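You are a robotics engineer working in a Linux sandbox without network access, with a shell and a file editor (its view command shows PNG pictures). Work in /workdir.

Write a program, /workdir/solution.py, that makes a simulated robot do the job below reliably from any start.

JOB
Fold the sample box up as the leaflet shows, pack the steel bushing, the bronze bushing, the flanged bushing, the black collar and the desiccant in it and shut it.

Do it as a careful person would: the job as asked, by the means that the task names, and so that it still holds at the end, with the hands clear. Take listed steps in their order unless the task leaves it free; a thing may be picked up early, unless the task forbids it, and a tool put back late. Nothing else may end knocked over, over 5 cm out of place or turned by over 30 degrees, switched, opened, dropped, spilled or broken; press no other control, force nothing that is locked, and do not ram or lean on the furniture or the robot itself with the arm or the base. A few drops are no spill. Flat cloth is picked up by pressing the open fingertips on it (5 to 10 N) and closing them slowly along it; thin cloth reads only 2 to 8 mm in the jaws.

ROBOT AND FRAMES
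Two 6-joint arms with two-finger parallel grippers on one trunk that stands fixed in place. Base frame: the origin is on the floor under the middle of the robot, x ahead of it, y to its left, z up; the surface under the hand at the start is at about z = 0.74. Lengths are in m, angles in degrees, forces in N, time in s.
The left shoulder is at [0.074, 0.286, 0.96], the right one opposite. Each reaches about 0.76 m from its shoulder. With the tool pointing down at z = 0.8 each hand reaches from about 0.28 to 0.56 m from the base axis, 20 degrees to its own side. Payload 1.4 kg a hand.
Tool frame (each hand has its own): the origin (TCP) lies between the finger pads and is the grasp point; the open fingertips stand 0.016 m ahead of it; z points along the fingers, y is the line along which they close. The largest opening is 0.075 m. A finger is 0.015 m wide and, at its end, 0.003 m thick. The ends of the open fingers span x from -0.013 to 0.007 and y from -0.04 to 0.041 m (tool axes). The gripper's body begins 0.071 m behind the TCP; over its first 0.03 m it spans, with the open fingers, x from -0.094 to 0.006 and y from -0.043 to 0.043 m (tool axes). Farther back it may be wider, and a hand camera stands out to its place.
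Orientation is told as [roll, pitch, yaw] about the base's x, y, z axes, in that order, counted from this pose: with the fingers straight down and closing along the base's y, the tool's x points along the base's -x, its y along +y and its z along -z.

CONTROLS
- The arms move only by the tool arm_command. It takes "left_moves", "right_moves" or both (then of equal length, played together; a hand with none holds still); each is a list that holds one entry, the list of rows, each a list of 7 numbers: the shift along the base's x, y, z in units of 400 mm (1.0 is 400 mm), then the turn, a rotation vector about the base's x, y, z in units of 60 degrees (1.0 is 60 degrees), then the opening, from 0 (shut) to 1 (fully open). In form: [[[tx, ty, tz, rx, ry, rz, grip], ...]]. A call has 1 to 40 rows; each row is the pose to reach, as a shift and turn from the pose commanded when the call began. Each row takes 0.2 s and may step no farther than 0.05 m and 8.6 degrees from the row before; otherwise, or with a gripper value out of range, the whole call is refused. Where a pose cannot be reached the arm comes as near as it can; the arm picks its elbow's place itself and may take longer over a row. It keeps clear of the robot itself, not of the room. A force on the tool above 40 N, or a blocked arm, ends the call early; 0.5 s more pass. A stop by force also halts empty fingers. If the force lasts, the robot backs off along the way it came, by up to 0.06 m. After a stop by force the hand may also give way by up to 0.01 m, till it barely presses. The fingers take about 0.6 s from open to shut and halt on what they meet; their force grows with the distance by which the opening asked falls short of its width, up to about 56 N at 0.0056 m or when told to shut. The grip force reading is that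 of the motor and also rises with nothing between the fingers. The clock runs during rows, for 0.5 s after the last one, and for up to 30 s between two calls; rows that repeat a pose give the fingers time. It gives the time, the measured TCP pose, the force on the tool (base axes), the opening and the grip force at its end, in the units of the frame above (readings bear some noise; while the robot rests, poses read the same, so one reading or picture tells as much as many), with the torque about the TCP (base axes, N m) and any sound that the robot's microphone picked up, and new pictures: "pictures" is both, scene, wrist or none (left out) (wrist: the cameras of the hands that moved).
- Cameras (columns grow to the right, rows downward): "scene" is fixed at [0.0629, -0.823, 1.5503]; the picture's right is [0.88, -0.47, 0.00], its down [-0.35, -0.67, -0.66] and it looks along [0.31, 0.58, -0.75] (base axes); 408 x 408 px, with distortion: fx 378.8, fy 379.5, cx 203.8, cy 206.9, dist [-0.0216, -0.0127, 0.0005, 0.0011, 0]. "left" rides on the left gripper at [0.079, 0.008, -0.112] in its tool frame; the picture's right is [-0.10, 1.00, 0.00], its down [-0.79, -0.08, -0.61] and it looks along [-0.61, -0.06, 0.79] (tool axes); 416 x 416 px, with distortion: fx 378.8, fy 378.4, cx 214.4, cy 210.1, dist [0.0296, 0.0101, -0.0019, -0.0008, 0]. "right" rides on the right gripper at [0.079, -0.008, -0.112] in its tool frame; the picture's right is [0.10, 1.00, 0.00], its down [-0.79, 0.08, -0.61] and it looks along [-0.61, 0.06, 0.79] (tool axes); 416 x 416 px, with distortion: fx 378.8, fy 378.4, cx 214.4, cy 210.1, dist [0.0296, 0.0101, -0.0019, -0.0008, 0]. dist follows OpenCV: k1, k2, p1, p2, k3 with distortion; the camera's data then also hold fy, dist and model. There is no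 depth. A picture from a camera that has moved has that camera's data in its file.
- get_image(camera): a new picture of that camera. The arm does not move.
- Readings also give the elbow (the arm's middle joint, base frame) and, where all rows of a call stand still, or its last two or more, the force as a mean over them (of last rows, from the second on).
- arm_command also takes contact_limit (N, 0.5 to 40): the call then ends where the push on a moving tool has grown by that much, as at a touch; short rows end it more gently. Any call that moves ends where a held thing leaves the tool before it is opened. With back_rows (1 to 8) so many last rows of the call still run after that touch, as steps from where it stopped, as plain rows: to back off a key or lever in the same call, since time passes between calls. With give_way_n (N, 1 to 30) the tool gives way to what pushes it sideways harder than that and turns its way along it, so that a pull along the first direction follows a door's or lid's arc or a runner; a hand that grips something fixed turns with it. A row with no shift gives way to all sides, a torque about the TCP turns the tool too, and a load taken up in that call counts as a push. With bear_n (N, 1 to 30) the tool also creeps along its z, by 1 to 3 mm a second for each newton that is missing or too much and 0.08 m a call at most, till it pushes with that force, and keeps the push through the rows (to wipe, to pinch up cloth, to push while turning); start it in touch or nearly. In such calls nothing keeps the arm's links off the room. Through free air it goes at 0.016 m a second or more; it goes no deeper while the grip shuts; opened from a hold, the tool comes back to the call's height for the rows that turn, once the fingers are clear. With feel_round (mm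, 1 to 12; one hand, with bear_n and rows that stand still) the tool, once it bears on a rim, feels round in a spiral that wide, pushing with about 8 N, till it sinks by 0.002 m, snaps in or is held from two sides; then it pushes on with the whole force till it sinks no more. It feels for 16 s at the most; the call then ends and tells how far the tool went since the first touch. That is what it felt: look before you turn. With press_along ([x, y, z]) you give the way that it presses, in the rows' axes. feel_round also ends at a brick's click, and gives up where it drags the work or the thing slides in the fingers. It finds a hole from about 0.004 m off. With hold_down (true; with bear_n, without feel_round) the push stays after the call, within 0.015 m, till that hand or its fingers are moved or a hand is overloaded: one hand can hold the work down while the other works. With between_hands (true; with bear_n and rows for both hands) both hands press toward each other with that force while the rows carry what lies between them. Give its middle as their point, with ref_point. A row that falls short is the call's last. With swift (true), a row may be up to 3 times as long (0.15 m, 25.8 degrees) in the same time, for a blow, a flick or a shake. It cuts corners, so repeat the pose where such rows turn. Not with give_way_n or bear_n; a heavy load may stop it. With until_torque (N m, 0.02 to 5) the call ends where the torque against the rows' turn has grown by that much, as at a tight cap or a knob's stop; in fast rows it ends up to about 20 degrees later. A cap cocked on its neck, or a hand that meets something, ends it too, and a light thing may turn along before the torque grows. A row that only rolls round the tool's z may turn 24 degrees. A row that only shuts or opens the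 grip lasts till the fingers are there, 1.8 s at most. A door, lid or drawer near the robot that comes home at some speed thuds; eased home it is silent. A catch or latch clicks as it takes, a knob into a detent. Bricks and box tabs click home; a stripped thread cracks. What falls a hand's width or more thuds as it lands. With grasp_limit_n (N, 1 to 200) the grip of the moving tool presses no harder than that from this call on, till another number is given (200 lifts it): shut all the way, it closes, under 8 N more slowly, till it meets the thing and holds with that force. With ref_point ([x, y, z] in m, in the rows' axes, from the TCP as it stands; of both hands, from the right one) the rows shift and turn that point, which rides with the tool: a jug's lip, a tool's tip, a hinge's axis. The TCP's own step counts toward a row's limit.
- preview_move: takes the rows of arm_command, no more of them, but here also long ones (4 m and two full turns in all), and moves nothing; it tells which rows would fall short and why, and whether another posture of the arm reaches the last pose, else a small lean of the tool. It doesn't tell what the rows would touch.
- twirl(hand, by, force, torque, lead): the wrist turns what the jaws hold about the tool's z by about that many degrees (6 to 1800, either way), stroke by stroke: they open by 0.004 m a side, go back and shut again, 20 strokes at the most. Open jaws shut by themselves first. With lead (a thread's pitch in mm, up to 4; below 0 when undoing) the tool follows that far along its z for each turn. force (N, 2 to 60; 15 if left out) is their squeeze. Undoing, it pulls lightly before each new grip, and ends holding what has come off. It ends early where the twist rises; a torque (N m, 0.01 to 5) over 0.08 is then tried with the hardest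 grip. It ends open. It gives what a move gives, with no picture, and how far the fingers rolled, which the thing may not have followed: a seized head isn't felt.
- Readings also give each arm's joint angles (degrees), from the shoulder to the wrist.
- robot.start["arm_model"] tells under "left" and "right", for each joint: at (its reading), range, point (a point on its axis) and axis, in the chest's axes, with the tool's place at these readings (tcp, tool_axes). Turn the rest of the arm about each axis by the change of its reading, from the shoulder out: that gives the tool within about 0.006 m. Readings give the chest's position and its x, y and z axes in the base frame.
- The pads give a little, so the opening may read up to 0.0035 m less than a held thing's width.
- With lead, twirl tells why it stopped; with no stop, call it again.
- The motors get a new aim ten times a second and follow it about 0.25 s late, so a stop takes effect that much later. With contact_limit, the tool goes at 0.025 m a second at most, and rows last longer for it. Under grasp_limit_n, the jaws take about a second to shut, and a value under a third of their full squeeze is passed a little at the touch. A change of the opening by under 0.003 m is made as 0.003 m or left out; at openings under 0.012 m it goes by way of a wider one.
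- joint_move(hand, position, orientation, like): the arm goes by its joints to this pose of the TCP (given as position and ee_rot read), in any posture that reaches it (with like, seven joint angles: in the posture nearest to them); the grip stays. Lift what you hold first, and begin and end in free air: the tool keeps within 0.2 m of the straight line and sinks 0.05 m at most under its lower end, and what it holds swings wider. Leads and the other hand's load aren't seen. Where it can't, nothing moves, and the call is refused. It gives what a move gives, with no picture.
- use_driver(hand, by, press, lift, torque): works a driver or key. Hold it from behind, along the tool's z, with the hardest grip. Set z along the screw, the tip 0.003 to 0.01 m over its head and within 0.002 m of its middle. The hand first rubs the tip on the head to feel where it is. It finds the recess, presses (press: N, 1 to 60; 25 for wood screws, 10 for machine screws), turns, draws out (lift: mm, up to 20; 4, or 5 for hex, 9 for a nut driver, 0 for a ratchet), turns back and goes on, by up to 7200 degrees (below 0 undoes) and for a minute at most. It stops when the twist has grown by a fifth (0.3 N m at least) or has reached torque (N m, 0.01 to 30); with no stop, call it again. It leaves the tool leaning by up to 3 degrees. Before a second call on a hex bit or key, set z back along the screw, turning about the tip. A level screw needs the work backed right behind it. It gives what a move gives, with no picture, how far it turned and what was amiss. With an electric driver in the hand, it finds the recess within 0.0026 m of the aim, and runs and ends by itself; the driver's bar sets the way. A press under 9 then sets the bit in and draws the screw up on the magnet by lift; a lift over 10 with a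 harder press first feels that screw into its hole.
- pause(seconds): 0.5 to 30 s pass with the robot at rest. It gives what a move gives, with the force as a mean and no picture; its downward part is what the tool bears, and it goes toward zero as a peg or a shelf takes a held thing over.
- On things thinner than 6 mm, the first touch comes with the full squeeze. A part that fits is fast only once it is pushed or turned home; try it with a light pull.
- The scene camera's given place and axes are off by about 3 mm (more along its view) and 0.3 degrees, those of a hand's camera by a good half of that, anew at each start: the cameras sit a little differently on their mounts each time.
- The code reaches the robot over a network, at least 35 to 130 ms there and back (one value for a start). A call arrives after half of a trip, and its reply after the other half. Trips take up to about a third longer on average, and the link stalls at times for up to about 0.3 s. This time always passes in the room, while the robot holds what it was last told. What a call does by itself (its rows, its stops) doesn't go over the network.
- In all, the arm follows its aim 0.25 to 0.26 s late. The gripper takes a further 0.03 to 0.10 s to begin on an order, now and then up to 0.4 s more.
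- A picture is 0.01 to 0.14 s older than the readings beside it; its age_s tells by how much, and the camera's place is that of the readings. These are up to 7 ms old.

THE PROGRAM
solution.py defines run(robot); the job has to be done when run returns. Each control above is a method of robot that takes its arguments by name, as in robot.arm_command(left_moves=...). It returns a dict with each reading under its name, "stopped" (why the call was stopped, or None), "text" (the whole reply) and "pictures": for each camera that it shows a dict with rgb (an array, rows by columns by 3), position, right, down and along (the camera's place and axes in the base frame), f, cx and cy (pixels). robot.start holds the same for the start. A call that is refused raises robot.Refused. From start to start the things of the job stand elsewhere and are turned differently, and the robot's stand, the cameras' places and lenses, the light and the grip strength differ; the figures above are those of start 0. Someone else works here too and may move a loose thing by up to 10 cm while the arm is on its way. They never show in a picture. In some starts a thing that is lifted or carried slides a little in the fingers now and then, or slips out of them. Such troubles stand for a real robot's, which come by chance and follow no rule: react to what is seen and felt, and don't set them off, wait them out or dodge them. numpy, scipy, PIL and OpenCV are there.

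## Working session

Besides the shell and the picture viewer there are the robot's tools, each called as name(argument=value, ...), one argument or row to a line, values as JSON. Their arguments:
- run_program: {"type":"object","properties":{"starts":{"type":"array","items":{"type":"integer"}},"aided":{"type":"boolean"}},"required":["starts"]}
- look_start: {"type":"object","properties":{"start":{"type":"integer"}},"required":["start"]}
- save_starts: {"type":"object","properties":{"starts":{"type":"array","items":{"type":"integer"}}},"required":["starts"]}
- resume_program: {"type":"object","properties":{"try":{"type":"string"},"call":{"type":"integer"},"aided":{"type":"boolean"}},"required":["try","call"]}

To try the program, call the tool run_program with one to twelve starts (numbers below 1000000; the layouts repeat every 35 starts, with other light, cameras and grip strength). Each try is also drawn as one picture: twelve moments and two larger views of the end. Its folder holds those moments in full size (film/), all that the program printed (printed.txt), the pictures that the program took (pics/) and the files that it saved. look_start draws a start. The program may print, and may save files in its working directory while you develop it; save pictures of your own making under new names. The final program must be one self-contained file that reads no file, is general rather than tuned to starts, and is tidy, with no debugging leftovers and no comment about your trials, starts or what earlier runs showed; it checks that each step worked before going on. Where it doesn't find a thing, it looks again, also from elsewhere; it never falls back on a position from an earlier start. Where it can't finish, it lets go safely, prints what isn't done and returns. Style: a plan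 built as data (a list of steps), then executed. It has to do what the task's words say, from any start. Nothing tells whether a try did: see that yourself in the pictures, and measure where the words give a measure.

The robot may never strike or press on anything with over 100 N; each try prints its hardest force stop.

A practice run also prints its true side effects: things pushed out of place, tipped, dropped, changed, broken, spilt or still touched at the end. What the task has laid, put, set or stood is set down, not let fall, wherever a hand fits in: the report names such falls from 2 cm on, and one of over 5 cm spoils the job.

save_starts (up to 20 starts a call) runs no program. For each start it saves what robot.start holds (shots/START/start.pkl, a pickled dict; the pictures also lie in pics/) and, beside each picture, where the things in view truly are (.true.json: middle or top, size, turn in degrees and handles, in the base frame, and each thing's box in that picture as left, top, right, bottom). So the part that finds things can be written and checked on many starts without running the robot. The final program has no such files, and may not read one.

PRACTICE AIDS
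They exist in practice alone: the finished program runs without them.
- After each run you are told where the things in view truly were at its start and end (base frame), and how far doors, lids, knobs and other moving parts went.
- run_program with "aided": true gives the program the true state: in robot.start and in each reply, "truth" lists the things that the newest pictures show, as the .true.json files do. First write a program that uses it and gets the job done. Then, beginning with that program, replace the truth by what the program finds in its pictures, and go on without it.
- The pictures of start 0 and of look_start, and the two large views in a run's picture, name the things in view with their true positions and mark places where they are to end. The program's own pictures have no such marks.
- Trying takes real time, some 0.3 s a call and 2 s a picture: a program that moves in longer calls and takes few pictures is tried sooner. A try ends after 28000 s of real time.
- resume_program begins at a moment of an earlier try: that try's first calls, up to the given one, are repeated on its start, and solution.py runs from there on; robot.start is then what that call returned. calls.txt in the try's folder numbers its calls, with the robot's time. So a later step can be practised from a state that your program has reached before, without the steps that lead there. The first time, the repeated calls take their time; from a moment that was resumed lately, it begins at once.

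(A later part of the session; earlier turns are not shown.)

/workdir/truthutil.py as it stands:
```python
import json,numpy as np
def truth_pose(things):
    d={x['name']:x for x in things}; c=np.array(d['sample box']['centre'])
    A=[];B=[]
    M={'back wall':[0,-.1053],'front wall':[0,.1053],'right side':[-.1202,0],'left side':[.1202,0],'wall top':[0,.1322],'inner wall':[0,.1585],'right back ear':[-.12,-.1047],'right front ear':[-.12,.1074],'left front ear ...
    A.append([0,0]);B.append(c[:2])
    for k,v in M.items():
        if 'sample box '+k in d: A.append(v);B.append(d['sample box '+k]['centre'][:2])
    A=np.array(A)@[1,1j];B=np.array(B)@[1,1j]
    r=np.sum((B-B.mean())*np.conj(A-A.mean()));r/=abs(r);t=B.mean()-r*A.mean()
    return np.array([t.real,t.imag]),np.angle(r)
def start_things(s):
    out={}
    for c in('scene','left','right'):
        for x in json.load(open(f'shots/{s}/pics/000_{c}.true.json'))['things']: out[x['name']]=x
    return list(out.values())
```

```bash
cd /workdir && ls && cat mk.sh && wc -l *.py && cat p0_head.py p1_arm.py
```

```text
an1.py
an2.py
an3.py
an4.py
an5.py
camutil.py
dev.py
e1.py
e2.py
e_lid.py
e_lock.py
e_pack.py
exp1.py
exp2.py
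exp3.py
exp4.py
kin.py
lib0.py
mk.sh
mont.py
motion.py
old
p0_head.py
p1_arm.py
p2_box.py
p3_see.py
p4_job.py
pics
pre.py
runs
shots
solution.py
start0
t1.py
t10.py
t2.py
t3.py
t4.py
t5.py
t6.py
t7.py
t8.py
t9.py
truthutil.py
v
vis0.py
cat p0_head.py p1_arm.py p2_box.py dev.py p4_job.py $1 > solution.py; echo 'run=guard(run)' >> solution.py
    16 an1.py
    22 an2.py
    40 an3.py
    18 an4.py
    13 an5.py
    20 camutil.py
    24 dev.py
   336 e1.py
    34 e2.py
   113 e_lid.py
   115 e_lock.py
    97 e_pack.py
    19 exp1.py
    10 exp2.py
    18 exp3.py
    10 exp4.py
    32 kin.py
    56 lib0.py
    14 mont.py
   117 motion.py
    37 p0_head.py
   218 p1_arm.py
    58 p2_box.py
   307 p3_see.py
   272 p4_job.py
    84 pre.py
   946 solution.py
    20 t1.py
    21 t10.py
    29 t2.py
    15 t3.py
    26 t4.py
    19 t5.py
    16 t6.py
     8 t7.py
    18 t8.py
    21 t9.py
    16 truthutil.py
    82 vis0.py
  3337 total
import numpy as np
import cv2
from scipy.spatial.transform import Rotation as Rot

X, Y, Z = np.eye(3)
MM = 0.001
TABLE = 0.74
DOWN = np.diag([-1., 1, -1])
TIP = np.array([0, 0, 0.016])
OPEN = 75.


class Trouble(Exception):
    """A step cannot go on."""


class Stopped(Trouble):
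    """The robot ended a move early."""


def cos(deg): return np.cos(np.radians(deg))
def sin(deg): return np.sin(np.radians(deg))
def unit(v): return np.asarray(v, float) / np.linalg.norm(v)
def angle_of(x, y): return np.degrees(np.arctan2(y, x))
def rotvec(R): return Rot.from_matrix(R).as_rotvec()
def from_rpy(rpy): return Rot.from_euler('xyz', rpy, degrees=True).as_matrix() @ DOWN
def to_rpy(R): return Rot.from_matrix(R @ DOWN).as_euler('xyz', degrees=True)


def about(a, rad):
    """Rotation about the unit axis a."""
    K = np.array([[0, -a[2], a[1]], [a[2], 0, -a[0]], [-a[1], a[0], 0]])
    return np.eye(3) + np.sin(rad) * K + (1 - np.cos(rad)) * K @ K


def turn(axis, deg): return about(unit(axis), np.radians(deg))


# ---------------------------------------------------------------- arms

LAG = np.radians([0.3, 1.4, 0.9, 1.0, 0.9, 0.85])      # friction keeps a joint this far behind its aim
PLAY = np.radians([0.27, 0.06, 0, 0.2, 0.15, 0.3])     # backlash between motor and link
STIFF = np.array([80, 80, 80, 10, 10, 10.])            # N m per radian
MAX_LEAD = 0.09                                        # m; an aim much farther ahead counts as a blocked arm
HULL = MM * np.array([(x, y, z) for x in (-94, 6) for y in (-43, 43) for z in (-87, -117)]
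                     + [(x, y, z) for x in (70, 115) for y in (-25, 25) for z in (-110, -160)])


class Arm:
    """Kinematics of one arm. Poses are those of the point between the fingertips."""
    JOINTS = [0, 1, 3, 4, 5, 6]

    def __init__(self, start, hand):
        model, chest = start['arm_model'][hand], np.array(start['chest position'])
        pick = lambda key: np.array(model[key])[self.JOINTS]
        self.hand = hand
        self.zero, self.range = np.radians(pick('at')), np.radians(pick('range'))
        self.points = pick('point') + chest
        self.axes = np.array([unit(a) for a in pick('axis')])
        self.tcp = np.array(model['tcp']) + chest
        self.tool = Rot.from_matrix(np.array(model['tool_axes']).T).as_matrix()
        self.offset = np.zeros(6)
        self.q, self.side = self.zero.copy(), np.zeros(6)
        self.read(start)
        self.grip = self.width
        self.forget(self.q)

    def forget(self, aim):
        self.aim, self.goal, self.push, self.push_at, self.moment = aim.copy(), None, np.zeros(3), 0., np.zeros(3)

    def chain(self, q):
        """TCP, tool axes, and each joint's point and axis."""
        R, t, points, axes = np.eye(3), np.zeros(3), [], []
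        for p, a, d in zip(self.points, self.axes, q - self.zero):
            points.append(R @ p + t)
            axes.append(R @ a)
            Q = about(a, d)
            t, R = t + R @ (p - Q @ p), R @ Q
        return R @ self.tcp + t, R @ self.tool, np.array(points), np.array(axes)

    def solve(self, tcp, R, q):
        """Joint angles near q for a TCP pose, and what is left of the error."""
        for _ in range(40):
            p, Q, points, axes = self.chain(q)
            e = np.r_[tcp - p, 0.2 * rotvec(R @ Q.T)]
            if np.linalg.norm(e) < 1e-5:
                break
            J = np.vstack([np.cross(axes, p - points).T, 0.2 * axes.T])
            d = np.linalg.solve(J.T @ J + 1e-5 * np.eye(6), J.T @ e)
            q = np.clip(q + d * min(1, 0.4 / np.abs(d).max()), *self.range.T)
        return q, np.linalg.norm(e)

    def read(self, reply):
        get = lambda key: reply[f'{self.hand}_{key}']
        q = self.solve(np.array(get('position')), from_rpy(get('ee_rot')),
                       np.radians(np.array(get('joint angles'))[self.JOINTS]))[0]
        self.side = np.clip(self.side + (q - self.q) / np.radians(0.3), -1, 1)
        self.q, self.width, self.force = q, get('grip_width') / MM, np.array(get('contact_force'))

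    def bias(self, q):
        """True minus read joint angles: the offsets and the wrist's sag under its own weight."""
        p, R, P, A = self.chain(q)
        moment = np.cross(6.9 * (p + R @ [-0.04, 0, -0.10] - P[3]) + 3.9 * (P[5] - P[3]) + 2.2 * (P[4] - P[3]), -Z)
        return self.offset + np.radians(1.0) * (A[3] @ moment) * np.eye(6)[3]

    def true_q(self):
        return self.q + self.bias(self.q) - PLAY * self.side

    def pose(self):
        p, R = self.chain(self.true_q())[:2]
        return p + R @ TIP, R

    def seed(self, p):
        """An elbow-up posture facing p."""
        d = p - self.points[0]
        return np.radians([angle_of(*d[:2]) * self.axes[0][2], 50, 70, 60, 90, 0])

    def reach(self, poses):
        """How many of the poses the arm can pass through, clear of its limits, its mount and the table."""
        q = self.seed(poses[0]['p'])
        for n, w in enumerate(poses):
            q, miss = self.solve(w['p'] - w['R'] @ TIP, w['R'], q)
            read = q - self.offset
            margin = np.minimum(read - self.range[:, 0], self.range[:, 1] - read).min()
            wrist = np.linalg.norm((self.chain(q)[2][3] - self.points[0])[:2])
            low = (w['p'] + HULL @ w['R'].T)[:, 2].min()
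            if miss > MM or margin < np.radians(4) or q[2] < np.radians(12) or wrist < 0.215 or low < TABLE + 0.008:
                return n
        return len(poses)

    def plan(self, way, step, twist):
        """Joint aims for way points. The aims lead by the friction lag and by the give that yields the push asked for."""
        p, R = self.goal or self.pose()
        grip, push, at, moment = self.grip, self.push, self.push_at, self.moment
        q = self.solve(p - R @ TIP, R, self.true_q())[0]
        read, side, rows = q - self.bias(q), self.side.copy(), []
        for w in way:
            p1, R1, grip1 = np.array(w.get('p', p), float), w.get('R', R), w.get('grip', grip)
            push1, at1, moment1 = np.array(w.get('push', push), float), w.get('at', at), np.array(w.get('moment', moment), float)
            d = rotvec(R1 @ R.T)
            n = int(np.ceil(max(w.get('rows', 1), np.linalg.norm(p1 - p) / step, np.degrees(np.linalg.norm(d)) / twist)))
            for f in np.arange(1, n + 1) / n:
                pk, Rk = p + (p1 - p) * f, Rot.from_rotvec(d * f).as_matrix() @ R
                q, miss = self.solve(pk - Rk @ TIP, Rk, q)
                if miss > 2 * MM:
                    raise Trouble(f'the {self.hand} arm does not reach {pk.round(3)}')
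                last, read = read, q - self.bias(q)
                side = np.clip(side + (read - last) / np.radians(0.1), -1, 1)
                points, axes = self.chain(q)[2:]
                torque = np.cross(axes, pk + Rk[:, 1] * (at + (at1 - at) * f) * MM - points) @ (push + (push1 - push) * f)
                give = (torque + axes @ (moment + (moment1 - moment) * f)) / STIFF
                give /= max(1, np.linalg.norm(give @ np.cross(axes, pk - Rk @ TIP - points)) / MAX_LEAD)
                rows.append((read + (LAG + PLAY) * side + give, grip + (grip1 - grip) * f if w.get('ramp') else grip1))
            p, R, grip, push, at, moment = p1, R1, grip1, push1, at1, moment1
        self.goal, self.push, self.push_at, self.moment, self.wanted = (p, R), push, at, moment, read
        return rows

    def trim(self):
        """An aim that takes out what is left between the wanted and the read joint angles."""
        e, lead = self.wanted + PLAY * self.side - self.q, self.aim - self.q
        nudge = np.where(lead * e > 0, self.aim + e, self.q + e + LAG * np.sign(e))
        return [(np.where(np.abs(e) > np.radians(0.12), nudge, self.q + 0.5 * lead), self.grip)]


class Hand:
    """Moves one arm of the robot through way points: dicts of p, R, grip (mm), push (N), at (mm along the jaws), rows."""

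    def __init__(self, job, name):
        self.job, self.robot, self.name = job, job.robot, name
        self.arm = Arm(job.robot.start, name)

    def send(self, rows, **options):
        arm, fine, q0 = self.arm, [], self.arm.aim
        for q, grip in rows:
            q = np.clip(q, arm.range[:, 0] + 0.01, arm.range[:, 1] - 0.01)
            (p0, R0), (p1, R1) = arm.chain(q0)[:2], arm.chain(q)[:2]
            n = int(max(np.linalg.norm(p1 - p0) / 0.045, np.degrees(np.linalg.norm(rotvec(R1 @ R0.T))) / 8)) + 1
            fine += [(q0 + (q - q0) * k / n, grip) for k in range(1, n + 1)]
            q0 = q
        for i in range(0, len(fine), 40):
            p0, R0 = arm.chain(arm.aim)[:2]
            moves = []
            for q, grip in fine[i:i + 40]:
                p, R = arm.chain(q)[:2]
                moves.append([*((p - p0) / 0.4).tolist(), *(np.degrees(rotvec(R @ R0.T)) / 60).tolist(),
                              float(np.clip(grip / OPEN, 0, 1))])
            arm.aim, arm.grip = q, grip
            reply = self.job.take(self.robot.arm_command(**{self.name + '_moves': [moves]}, **options))
            cut = reply['stopped'] or next((reply[k] for k in reply if 'reach' in k), None)
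            if cut:
                arm.forget(arm.q)
                if reply['stopped']:
                    for other in self.job.hands.values():
                        other.resume()
                raise Stopped(cut)

    def resume(self):
        """A stop makes both hands let off; one that was bearing on something takes that up again."""
        arm = self.arm
        arm.aim = arm.q.copy()
        if arm.push.any():
            print('resume', self.name, arm.force.round())
            self.move(dict(rows=3))

    def move(self, *way, settle=0, step=0.03, twist=6, **options):
        self.send(self.arm.plan(way, step, twist), **options)
        for _ in range(settle):
            self.send(self.arm.trim())

    def persist(self, *way, **options):
        """A move in which the card may slide off the fingers without ending it."""
        for _ in range(3):
            try:
                return self.move(*way, **options)
            except Stopped as stop:
                if 'held thing' not in str(stop):
                    raise

    def anchor(self):
        """Makes the commanded pose known again, by a small absolute move."""
        arm = self.arm
        p, R = arm.chain(arm.q)[:2]
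        p = p + 5 * MM * Z
        self.job.take(self.robot.joint_move(hand=self.name, position=p.tolist(), orientation=to_rpy(R).tolist()))
        arm.forget(arm.solve(p, R, arm.q)[0])

    def travel(self, w, height=0.085, settle=0):
        """Goes to a way point by the joints, with the fingertips at least so high on the way."""
        arm = self.arm
        p, R = arm.goal or arm.pose()
        if p[2] < TABLE + height - 0.003:
            self.move(dict(p=[p[0], p[1], TABLE + height], push=[0, 0, 0]))
        over = np.array([*w['p'][:2], max(w['p'][2], TABLE + height)])
        q0, (q1, miss) = arm.true_q(), arm.solve(over - w['R'] @ TIP, w['R'], arm.seed(over))
        if miss > 2 * MM:
            raise Trouble(f'the {self.name} arm does not reach {over.round(3)}')
        way = []
        for f in np.linspace(0, 1, int(np.abs(q1 - q0).max() / 0.25) + 2)[1:]:
            p, R = arm.chain(q0 + (q1 - q0) * f)[:2]
            p = p + R @ TIP
            way.append(dict(p=[p[0], p[1], max(p[2], TABLE + height)], R=R, grip=w.get('grip', arm.grip)))
        self.move(*way, w, step=0.04, twist=7.5, settle=settle)

    def jaws(self, width, force=None):
        """Opens or shuts the fingers where the hand stands, till they rest."""
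        options = dict(grasp_limit_n=force) if force else {}
        for _ in range(4):
            before = self.arm.width
            self.send([(self.arm.aim, width)], **options)
            if abs(self.arm.width - before) < 1.5 or abs(self.arm.width - width) < 3.5:
                break

    def wait(self, seconds):
        self.job.take(self.robot.pause(seconds=seconds))
```

```bash
cd /workdir && cat p2_box.py dev.py
```

```text
# ---------------------------------------------------------------- the box

CARD = 3.


def whole(half):
    return half + [(-x, y) for x, y in half[::-1]]


# name: parent, a point of the hinge, the way out from it, outline; in mm on the flat blank, +y toward the front wall
PANELS = {
    'base': (None, None, None, whole([(96.5, -81.6), (96.5, 81.6)])),
    'front': ('base', (0, 81.6), (0, 1), whole([(96.5, 81.6), (96.5, 128.6)])),
    'top': ('front', (0, 128.6), (0, 1), whole([(94, 128.6), (94, 135.4)])),
    'inner': ('top', (0, 135.4), (0, 1),
              whole([(94, 135.4), (91.5, 181.5), (71, 181.5), (68, 185), (38, 185), (35, 181.5)])),
    'back': ('base', (0, -81.6), (0, -1), whole([(96.5, -128.8), (96.5, -81.6)])),
    'lid': ('back', (0, -128.8), (0, -1), whole([(91.9, -281.5), (91.9, -128.8)])),
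    'flap': ('lid', (0, -281.5), (0, -1), whole([(75, -320), (88, -281.5)])),
}
for _side, _s in (('near', -1), ('far', 1)):
    for _name, _parent, _hinge, _out, _outline in (
            ('side', 'base', (96.5, 0), (1, 0), [(96.5, -78.2), (143.8, -78.2), (143.8, 78.2), (96.5, 78.2)]),
            ('front ear', _side + ' side', (120.5, 78.2), (0, 1), [(99, 78.2), (142, 78.2), (142, 118), (131, 136.5), (99, 136.5)]),
            ('back ear', _side + ' side', (120.5, -78.2), (0, -1), [(99, -131.5), (131, -131.5), (142, -114), (142, -78.2), (99, -78.2)]),
            ('wing', 'lid', (91.9, -219), (1, 0), [(91.9, -275), (130, -259), (130, -179), (122, -161), (110, -146), (91.9, -134)])):
        PANELS[f'{_side} {_name}'] = (_parent, (_s * _hinge[0], _hinge[1]), (_s * _out[0], _out[1]),
                                      [(_s * x, y) for x, y in _outline[::_s]])
HINGES = [name for name in PANELS if name != 'base']


class Box:
    """Where the box lies and how far each hinge is folded (degrees)."""

    def __init__(self):
        self.origin, self.yaw = np.array([0, 0, TABLE]), 0.
        self.angle = dict.fromkeys(HINGES, 0.)

    @property
    def R(self):
        return turn(Z, self.yaw)

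    def at(self, *p):
        """A point given in mm in the box's axes."""
        return self.origin + self.R @ np.ravel(p) * MM

    def frames(self, **angles):
        """For each panel, the turn and shift that take points of the flat blank (m) to the room."""
        out = {'base': (self.R, self.origin)}
        for name in HINGES:
            parent, hinge, way, _ = PANELS[name]
            R, t = out[parent]
            h = np.array([*hinge, CARD / 2]) * MM
            Q = turn(np.cross([*way, 0], Z), angles.get(name.replace(' ', '_'), self.angle[name]))
            out[name] = (R @ Q, t + R @ (h - Q @ h))
        return out


np.set_printoptions(precision=1,suppress=True,linewidth=200)
TN={'right side':'near side','left side':'far side','right front ear':'near front ear','left front ear':'far front ear','right back ear':'near back ear','left back ear':'far back ear','front wall':'front','wall top':'top','inner wall':'inner','back wall':'back','lid':'lid','right lid wing':'near wing','left lid wing':'far wing','lid flap':'flap'}
SHORT={'near side':'ns','far side':'fs','near front ear':'nfe','far front ear':'ffe','near back ear':'nbe','far back ear':'fbe','front':'fr','top':'top','inner':'in','back':'bk','lid':'lid','near wing':'nw','far wing':'fw','flap':'fl'}
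CAL={18:{'left':[0.1,0.59,-1.28,1.05,0.35,1.37],'right':[-1.06,0.85,-1.47,2.03,-0.98,2.88]},12:{'left':[-0.85,1.38,-1.34,1.77,-0.36,-0.48],'right':[0.73,0.64,-0.98,1.36,3.39,0.41]}}
def truth_into(box,things):
    d={x['name']:x for x in things or []}; seen=[]
    for k,v in TN.items():
        if 'sample box '+k in d: box.angle[v]=d['sample box '+k]['now']; seen.append(v)
    if 'sample box' not in d: return seen
    box.tilt=d['sample box']['tilt']; A=[[0,0]];B=[d['sample box']['centre'][:2]]
    for k,v in {'back wall':[0,-.0816],'front wall':[0,.0816],'right side':[-.0965,0],'left side':[.0965,0]}.items():
        if 'sample box '+k in d: A.append(v);B.append(d['sample box '+k]['pivot'][:2])
    A=np.array(A)@[1,1j];B=np.array(B)@[1,1j]
    r=np.sum((B-B.mean())*np.conj(A-A.mean())) if len(A)>2 else np.exp(1j*np.radians(d['sample box']['yaw']-180))
    r/=abs(r); t=B.mean()-r*A.mean(); box.origin=np.array([t.real,t.imag,TABLE]); box.yaw=np.degrees(np.angle(r))
    return seen
def state(box,names=None):
    return '|%.0f %.0f %.1f %d| '%(*box.origin[:2]*1000,box.yaw,getattr(box,'tilt',0))+' '.join('%s=%.0f'%(SHORT[k],box.angle[k]) for k in (names or HINGES) if names or abs(box.angle[k])>1.5)
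MODEL18={'left': {'at': [5.15, 19.1, 0.0, 88.44, 72.14, 90.6, 4.79], 'range': [[-148.0, 173.0], [-88.0, 118.0], [0.0, 0.0], [2.0, 175.0], [-88.0, 88.0], [2.0, 178.0], [-118.0, 118.0]], 'point': [[0.06, 0.3, -0.0409], [0.0799, 0.2982, 0.0], [0.0799, 0.2982, 0.0], [0.1659, 0.2904, 0.2495], [0.4166, 0.2678, 0.2328], [0.4564, 0.2643, 0.1591], [0.4173, 0.2682, 0.1235]], 'axis': [[0.0, 0.0, -1.0], [0.0898, 0.996, 0.0], [0.0, 0.0, 0.0], [0.0898, 0.996, 0.0], [0.0898, 0.996, 0.0], [0.996, -0.0898, 0.0056], [-0.0065, -0.0099, 0.9999]], 'slides': [False, False, False, False, False, False, False], 'tcp': [0.3741, 0.2697, -0.0077], 'tool_axes': [[-1.0, 0.0063, -0.0065], [0.0063, 0.9999, 0.0099], [0.0065, 0.0099, -0.9999]]}, 'right': {'at': [49.08, 26.02, 0.0, 78.51, 74.96, 89.89, 48.35], 'range': [[-148.0, 173.0], [-88.0, 118.0], [0.0, 0.0], [2.0, 175.0], [-88.0, 88.0], [2.0, 178.0], [-118.0, 118.0]], 'point': [[0.06, -0.3, -0.0409], [0.0731, -0.2849, 0.0], [0.0731, -0.2849, 0.0], [0.1489, -0.1974, 0.2372], [0.3141, -0.0068, 0.2339], [0.3404, 0.0236, 0.1602], [0.3147, -0.006, 0.1246]], 'axis': [[0.0, 0.0, 1.0], [-0.7557, 0.6549, 0.0], [0.0, 0.0, 0.0], [-0.7557, 0.6549, 0.0], [-0.7557, 0.6549, 0.0], [-0.6549, -0.7556, -0.009], [0.0044, 0.0081, -1.0]], 'slides': [False, False, False, False, False, False, False], 'tcp': [0.2713, -0.0055, -0.0066], 'tool_axes': [[-0.9999, -0.0128, -0.0045], [-0.0128, 0.9999, 0.0081], [0.0044, 0.0081, -1.0]]}}
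def tips(c):
    a=c.hand.arm; p,R=a.pose(); o=c.box.at(c.hinge); B=c.box.R; out=B@c.out
    f=lambda s:((p+R[:,1]*s*c.camera*a.width/2000-o)@out*1000,(p+R[:,1]*s*c.camera*a.width/2000-o)[2]*1000)
    return 'th%.1f w%.1f g%.0f f1(%.1f %.1f) f2(%.1f %.1f) roll%.1f box%.0f'%(c.angle,a.width,c.job.last['right_grasp_force'],*f(1),*f(-1),np.degrees(np.arcsin(R[:,2]@out)),(o-c.origin)@out*1000)
```

```bash
cd /workdir && cat p3_see.py t10.py
```

```text
# ---------------------------------------------------------------- seeing

FINGER = [(0, -6, 2.5), (22, -22, 6), (56, -47, 20), (82, -94, 25)]    # mm: height over the tip, back edge, thickness


def lookup(image, uv):
    """The picture's values at pixel positions."""
    flat = uv.reshape(len(uv), -1, 2).astype(np.float32)
    values = cv2.remap(image, flat[..., 0], flat[..., 1], cv2.INTER_LINEAR, borderMode=cv2.BORDER_REPLICATE)
    return values.reshape(uv.shape[:-1] + image.shape[2:])


def fill(image, uv, value=1):
    cv2.fillConvexPoly(image, cv2.convexHull(np.round(np.clip(uv, -5000, 5000) * 8).astype(np.int32)), value, shift=3)


class View:
    """A picture, with what it takes to work out where its camera truly stood."""

    def __init__(self, name, picture, arm=None):
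        self.name, self.arm, self.jitter = name, arm, np.zeros(6)
        self.rgb = picture['rgb'].astype(np.float32)
        self.K = np.array([[picture['f'], 0, picture['cx']], [0, picture.get('fy', picture['f']), picture['cy']], [0, 0, 1]])
        self.lens = np.array(picture.get('dist', np.zeros(5)), float)
        self.p = np.array(picture['position'], float)
        self.R = Rot.from_matrix(np.array([picture['right'], picture['down'], picture['along']], float).T).as_matrix()
        smooth = cv2.GaussianBlur(self.rgb, (0, 0), 0.7)
        self.red = smooth[..., 0] - smooth[..., 2]
        self.warmth = self.red / (smooth.mean(2) + 15)
        self.free = np.ones(self.red.shape, np.uint8)
        self.tcp, self.tool = self.p, self.R
        if arm:
            self.q, self.side, self.width = arm.q.copy(), arm.side.copy(), arm.width
            self.tcp, self.tool = arm.chain(arm.q)[:2]
            self.hide_hand()
        self.mount = self.tool.T @ (self.p - self.tcp), self.tool.T @ self.R

    def hide_hand(self):
        pieces = [[(x, y, -h) for x in (-94, 7) for y in (-60, 60) for h in (80, 106)]]
        for s in (-1, 1):
            for pair in zip(FINGER, FINGER[1:]):
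                pieces.append([(x, s * (self.width / 2 + y), -h) for h, back, thick in pair for x in (back, 7) for y in (0, thick)])
        for piece in pieces:
            fill(self.free, self.project(self.on_hand(piece)), 0)
        self.free = cv2.erode(self.free, np.ones((25, 25), np.uint8))

    def on_hand(self, points):
        return self.tcp + (np.array(points) * MM + TIP) @ self.tool.T

    def place(self, error):
        """Puts the camera where the known errors have it; gives its motion (shift, turn) for each joint and mount error."""
        twists = np.zeros((6, 6))
        if self.arm:
            q = self.q + self.arm.bias(self.q) - PLAY * self.side + self.jitter
            self.tcp, self.tool, points, axes = self.arm.chain(q)
            twists = np.hstack([np.cross(points, axes), axes])
        self.p = self.tcp + self.tool @ (self.mount[0] + error[:3])
        self.R = self.tool @ Rot.from_rotvec(error[3:]).as_matrix() @ self.mount[1]
        axes = self.tool.T
        return np.vstack([twists, np.hstack([axes, 0 * axes]), np.hstack([np.cross(self.p, axes), axes])])

    def project(self, points):
        Q = (points - self.p) @ self.R
        x, y = np.moveaxis(Q[..., :2] / np.maximum(Q[..., 2:], 0.01), -1, 0)
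        k1, k2, p1, p2 = self.lens[:4]
        r = np.minimum(x * x + y * y, 1.5)
        k = 1 + k1 * r + k2 * r * r
        bent = np.stack([x * k + 2 * p1 * x * y + p2 * (r + 2 * x * x), y * k + p1 * (r + 2 * y * y) + 2 * p2 * x * y], -1)
        return bent * self.K.diagonal()[:2] + self.K[:2, 2]

    def shows(self, uv):
        inside = (uv > 2).all(-1) & (uv < np.array(self.red.shape[::-1]) - 3).all(-1)
        return inside & (lookup(self.free, uv) > 0)

    def wrench(self, points, normals):
        """How far (pixels) points move along picture directions, for each shift and turn of them."""
        uv = self.project(points)
        g = np.stack([np.sum((self.project(points + 1e-4 * e) - uv) * normals, -1) for e in np.eye(3)], -1) / 1e-4
        return np.hstack([g, np.cross(points, g)])

    def shape(self, frames):
        """The pixels that the box covers."""
        mask = np.zeros(self.red.shape, np.uint8)
        for name, (R, t) in frames.items():
            fill(mask, self.project(SLABS[name] @ R.T + t))
        return mask

    def card(self, mask=None):
        """From -1 (not card) to 1 (card) for each pixel; mask tells roughly where the card is."""
        inside = np.zeros_like(self.free) if mask is None else mask & self.free
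        plain = np.median(self.warmth[(self.free > inside) & (self.warmth < 0.25)].tolist() or [0])
        brown = np.median(self.warmth[inside > 0]) if inside.sum() > 500 else 0
        return np.clip((self.warmth - plain) / max(brown - plain, 0.35) * 4 - 2, -1, 1) * self.free

    def edges(self, frames, reach):
        """Finds the box's outline up to reach pixels from where it should be: panel, wrench and shift of each point."""
        names, faces, along = EDGES
        R, t = (np.array([frames[name][k] for name in PANELS])[names] for k in (0, 1))
        faces = np.einsum('nij,nkj->nki', R, faces) + t[:, None]
        uv = self.project(faces)
        tangent = self.project(faces[:, 0] + np.einsum('nij,nj->ni', R, along) * MM) - uv[:, 0]
        length = np.linalg.norm(tangent, axis=1, keepdims=True)
        normal = tangent[:, ::-1] * [1, -1] / (length + 1e-9)
        mask = self.shape(frames)
        covered = lambda d: lookup(mask, uv.mean(1) + d * normal) > 0
        normal *= np.where(covered(4), -1, 1)[:, None]
        outer = np.argmax(np.einsum('nkj,nj->nk', uv, normal), 1)
        points = faces[np.arange(len(faces)), outer] * 0.6 + faces.mean(1) * 0.4
        use = (length[:, 0] > 0.25) & covered(-2) & ~covered(4) & ~covered(4 + reach / 3)
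        uv = self.project(points)
        use &= self.shows(uv + 3 * normal) & self.shows(uv - 3 * normal)
        if use.sum() < 5:
            return names[:0], np.zeros((0, 6)), np.zeros(0)
        points, uv, normal, step = points[use], uv[use], normal[use], max(0.5, reach / 12)
        s = np.arange(-reach - 3 * step, reach + 3.1 * step, step)
        line = uv[:, None] + normal[:, None] * s[:, None]
        image = self.red if reach < 6 else cv2.GaussianBlur(self.warmth, (0, 0), step)
        values, card = lookup(image, line), lookup(self.card(mask), line)
        drop, s = values[:, 1:-3] - values[:, 3:-1], s[2:-2]
        drop *= self.shows(line[:, 4:]) & self.shows(line[:, :-4])
        k = np.clip(np.argmax(drop * np.exp(-0.5 * (s / reach) ** 2), 1), 1, len(s) - 2)
        row = np.arange(len(k))
        a, b, c = drop[row, k - 1], drop[row, k], drop[row, k + 1]
        shift = s[k] + step * np.clip(0.5 * (a - c) / np.minimum(a - 2 * b + c, -1e-9), -1, 1)
        ends = [uv + normal * (shift + d)[:, None] for d in (-2 - step, 2 + step)]
        inner, beyond = (lookup(self.card(mask), end) for end in ends)
        good = (b > 0) & (inner - beyond > 0.8)
        return names[use][good], self.wrench(points[good], normal[good]), shift[good]


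def edge_points(spacing=4):
    """Points along all panels' outlines: panel number, the point on both faces, and the outline's direction."""
    names, faces, along = [], [], []
    for number, (_, _, _, outline) in enumerate(PANELS.values()):
        for a, b in zip(np.array(outline), np.roll(outline, -1, 0)):
            length = np.linalg.norm(b - a)
            for s in np.arange(3, length - 2, spacing):
                names.append(number)
                faces.append([[*(a + (b - a) * s / length), z] for z in (0, CARD)])
                along.append([*(b - a) / length, 0])
    return np.array(names), np.array(faces) * MM, np.array(along)


EDGES = edge_points()
SLABS = {name: MM * np.array([(x, y, z) for x, y in panel[3] if y < 182 for z in (0, CARD)]) for name, panel in PANELS.items()}


class Sight:
    """One running estimate of the joints' offsets, the cameras' mounts, and the box's pose and hinge angles."""
    FIRST = {'left': 0, 'right': 12, 'scene': 24, 'box': 36, 'hinges': 39}
    USUAL = np.radians([0, 0.8, -1.3, 1.5, 0, 0])
    JITTER = np.radians([0.08, 0.08, 0.08, 0.15, 0.15, 0.2])

    def __init__(self, arms, box):
        self.arms, self.box = arms, box
        hand = np.r_[np.radians([1, 0.6, 0.6, 1.5, 3, 3]), [0.0025] * 3, np.radians([0.25] * 3)]
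        scene = np.r_[[1e-6] * 6, [0.005] * 3, np.radians([0.35] * 3)]
        self.cov = np.diag(np.r_[hand, hand, scene, [1e-4] * 3, np.radians([0.2] * len(HINGES))] ** 2)
        self.errors = np.zeros(36)
        self.errors[:6] = self.errors[12:18] = self.USUAL
        self.set(self.get())

    def get(self):
        box = self.box
        return np.r_[self.errors, box.origin[:2], np.radians([box.yaw] + [box.angle[name] for name in HINGES])]

    def set(self, x):
        self.errors = x[:36].copy()
        for name, arm in self.arms.items():
            arm.offset = x[self.FIRST[name]:][:6].copy()
        self.box.origin, self.box.yaw = np.array([*x[36:38], TABLE]), np.degrees(x[38])
        self.box.angle = dict(zip(HINGES, np.degrees(x[39:])))

    def place(self, view):
        first = self.FIRST[view.name]
        return view.place(self.errors[first + 6:first + 12])

    def loosen(self, shift, spin, hinges=None):
        """The box may have moved so far (mm, degrees), and the named hinges by so many degrees."""
        spread = [shift * MM] * 2 + np.radians([spin] + [(hinges or {}).get(name, 0.1) for name in HINGES]).tolist()
        self.cov[36:, 36:] += np.diag(np.square(spread))

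    def spread(self, name):
        k = 39 + HINGES.index(name)
        return np.degrees(np.sqrt(self.cov[k, k]))

    def box_twists(self, frames):
        """For each panel, its motion with the box's pose and with each hinge."""
        twists = {'base': np.zeros((3 + len(HINGES), 6))}
        twists['base'][:3] = [[*X, 0, 0, 0], [*Y, 0, 0, 0], [*np.cross(self.box.origin, Z), *Z]]
        for k, name in enumerate(HINGES):
            parent, hinge, way, _ = PANELS[name]
            R, t = frames[parent]
            axis, point = R @ np.cross([*way, 0], Z), R @ np.array([*hinge, CARD / 2]) * MM + t
            twists[name] = twists[parent].copy()
            twists[name][3 + k] = [*np.cross(point, axis), *axis]
        return np.array([twists[name] for name in PANELS])

    def fit(self, views, reaches=(36, 24, 14, 8, 5, 3, 3)):
        """Fits the box's outline to the pictures, from coarse to fine; gives the covariance that results."""
        prior, n = self.get(), len(self.cov)
        weight = np.diag(np.r_[np.zeros(n), np.tile(self.JITTER ** -2, len(views))])
        weight[:n, :n] = np.linalg.inv(self.cov)
        x = np.zeros(len(weight))
        for reach in reaches:
            frames = self.box.frames()
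            twists, rows, shifts = self.box_twists(frames), [], []
            for k, view in enumerate(views):
                view.jitter = x[n + 6 * k:][:6]
                camera, first = self.place(view), self.FIRST[view.name]
                panels, wrench, shift = view.edges(frames, reach)
                J = np.zeros((len(shift), len(x)))
                J[:, first:first + 12] = -wrench @ camera.T
                J[:, n + 6 * k:n + 6 * k + 6] = J[:, first:first + 6]
                J[:, 36:n] = np.einsum('nkj,nj->nk', twists[panels], wrench)
                rows.append(J)
                shifts.append(shift)
            J, shift, step = np.vstack(rows), np.concatenate(shifts), np.zeros(len(x))
            for scale in reach * np.array([1, 0.5, 0.3, 0.25]):
                w = 1 / (1 + ((shift - J @ step) / scale) ** 2) / (2 + reach / 3) ** 2
                total = (J.T * w) @ J + weight
                step = np.linalg.solve(total, (J.T * w) @ shift - weight @ x)
            x = x + step
            self.set(prior + x[:n])
        for k, view in enumerate(views):
            view.jitter = x[n + 6 * k:][:6]
            self.place(view)
        return np.linalg.inv(total)[:n, :n]

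    def misfit(self, views, **angles):
        """The pixels in which the box's shape and the pictures disagree, as a share of those it covers."""
        frames, wrong, covered = self.box.frames(**angles), 0, 1
        for view in views:
            shape = view.shape(frames)
            wrong += np.sum(np.maximum(view.evidence * (1 - 2. * shape), 0))
            covered += view.covered
        return wrong / covered

    def weigh(self, views):
        """Prepares the pictures for misfit, from where the box is taken to be."""
        frames = self.box.frames()
        for view in views:
            shape = view.shape(frames)
            view.evidence = view.card(shape) * cv2.dilate(shape, np.ones((101, 101), np.uint8))
            view.covered = np.sum(shape & view.free)

    def update(self, views, ranges=None):
        """Takes in new pictures. For the hinges in ranges, all angles in between are tried. Gives the misfit."""
        prior, cov = self.get(), self.fit(views)
        self.weigh(views)
        misfit = self.misfit(views)
        for name, (low, high) in (ranges or {}).items():
            key = name.replace(' ', '_')
            other = min(np.arange(low, high + 1, 3), key=lambda a: self.misfit(views, **{key: a}))
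            if abs(other - self.box.angle[name]) > 5:
                before = self.get()
                prior[39 + HINGES.index(name)] = np.radians(other)
                self.set(prior)
                again = self.fit(views)
                if self.misfit(views) < misfit - 0.002:
                    cov, misfit = again, self.misfit(views)
                else:
                    self.set(before)
        self.cov = cov
        return misfit

    def find_fingertips(self, views):
        """The fingertips in the mean of a hand's pictures tell how its camera sits."""
        view, first = views[0], self.FIRST[views[0].name] + 6
        grey = np.mean([v.rgb.mean(2) for v in views], 0)
        for s in (-1, 1):
            camera = self.place(view)[6:]
            points = view.on_hand([(3.5, s * view.width / 2, 0), (6, s * (view.width / 2 + 1), 0)])
            uv = view.project(points)
            u0, v0 = np.round(uv[1]).astype(int) - 18
            patch = grey[v0:v0 + 44, u0:u0 + 37]
            dark = patch < (np.percentile(patch, 5) + np.median(patch[:6])) / 2
            top = np.argmax(np.cumprod(dark[::-1].sum(1) > 1)[::-1])
            if 2 < top < 34:
                columns = np.flatnonzero(dark[top + 6])
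                found = [u0 + (columns[0] - 0.5 if s > 0 else columns[-1] + 0.5), v0 + top - 0.5]
                H = np.zeros((2, len(self.cov)))
                H[:, first:first + 6] = -view.wrench(points, np.eye(2)) @ camera.T
                gain = self.cov @ H.T @ np.linalg.inv(H @ self.cov @ H.T + np.eye(2))
                self.set(self.get() + gain @ (found - uv.diagonal()))
                self.cov -= gain @ H @ self.cov

    def find_blank(self, views):
        """Puts the box where the flat blank's shape best matches the pictures; gives the match, 1 at best."""
        cell, box, best = 0.006, self.box, (0,)
        grid = np.stack([*np.meshgrid(np.arange(-0.2, 1.2, cell), np.arange(-1, 0.8, cell), indexing='ij')], -1)
        seen = np.zeros(grid.shape[:2], np.float32)
        for view in views:
            self.place(view)
            uv = view.project(np.dstack([grid, np.full(seen.shape, TABLE)]))
            seen += lookup(view.card().astype(np.float32), uv) * view.shows(uv)
        for yaw in range(-180, 180, 4):
            shape = np.zeros((121, 121), np.uint8)
            for slab in SLABS.values():
                fill(shape, (slab @ turn(Z, yaw).T)[:, 1::-1] / cell + 60)
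            pattern = 2. * shape - cv2.dilate(shape, np.ones((9, 9), np.uint8))
            score = cv2.filter2D(np.clip(seen, -1, 1), -1, pattern, borderType=cv2.BORDER_CONSTANT) / np.abs(pattern).sum()
            best = max(best, (score.max(), yaw, *grid.reshape(-1, 2)[score.argmax()]))
        if best[0] > 0:
            box.yaw, box.origin = best[1], np.array([*best[2:], TABLE])
        return best[0]
import pickle,time
for f in ('p0_head.py','p1_arm.py','p2_box.py','p3_see.py'): exec(open(f).read())
from truthutil import *
np.set_printoptions(precision=2,suppress=True,linewidth=200)
out=[]
for s in range(35):
    st=pickle.load(open(f'shots/{s}/start.pkl','rb')); arms={h:Arm(st,h) for h in('left','right')}; box=Box(); S=Sight(arms,box)
    v=[View('scene',st['pictures']['scene'])]; t=time.time(); m=S.find_blank(v); S.loosen(15,5); mis=S.update(v)
    p,y=truth_pose(start_things(s)); out.append([s,m,mis,*(box.origin[:2]-p)*1000,(box.yaw-np.degrees(y)+180)%360-180,time.time()-t])
out=np.array(out); print(out.min(0),out.max(0),out.std(0)); print(out[np.argsort(out[:,1])[:4]])
for s in (12,18,13):
    L=pickle.load(open(f'runs/008_start{s}/log.pkl','rb')); st=pickle.load(open(f'shots/{s}/start.pkl','rb'))
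    arms={h:Arm(st,h) for h in('left','right')}; box=Box(); S=Sight(arms,box)
    v=[View('scene',st['pictures']['scene'])]; S.find_blank(v); S.loosen(15,5); S.update(v); V={'left':[],'right':[]}
    for e in L:
        if isinstance(e,tuple):
            for a in arms.values(): a.read(e[2])
            if e[2].get('pictures') and arms[e[0]].width>70: V[e[0]].append(View(e[0],e[2]['pictures'][e[0]],arms[e[0]]))
    for h in ('right','left'):
        t=time.time(); S.find_fingertips(V[h]); k=S.FIRST[h]; m0=S.errors[k+6:k+9]*1000; mis=S.update(V[h]); p,y=truth_pose(start_things(s))
        print(s,h,len(V[h]),'mis%.3f'%mis,np.degrees(arms[h].offset),m0,S.errors[k+6:k+9]*1000,np.degrees(S.errors[k+9:k+12]),'box',(box.origin[:2]-p)*1000,'%.1f'%(box.yaw-np.degrees(y)),'%.1fs'%(time.time()-t))
```

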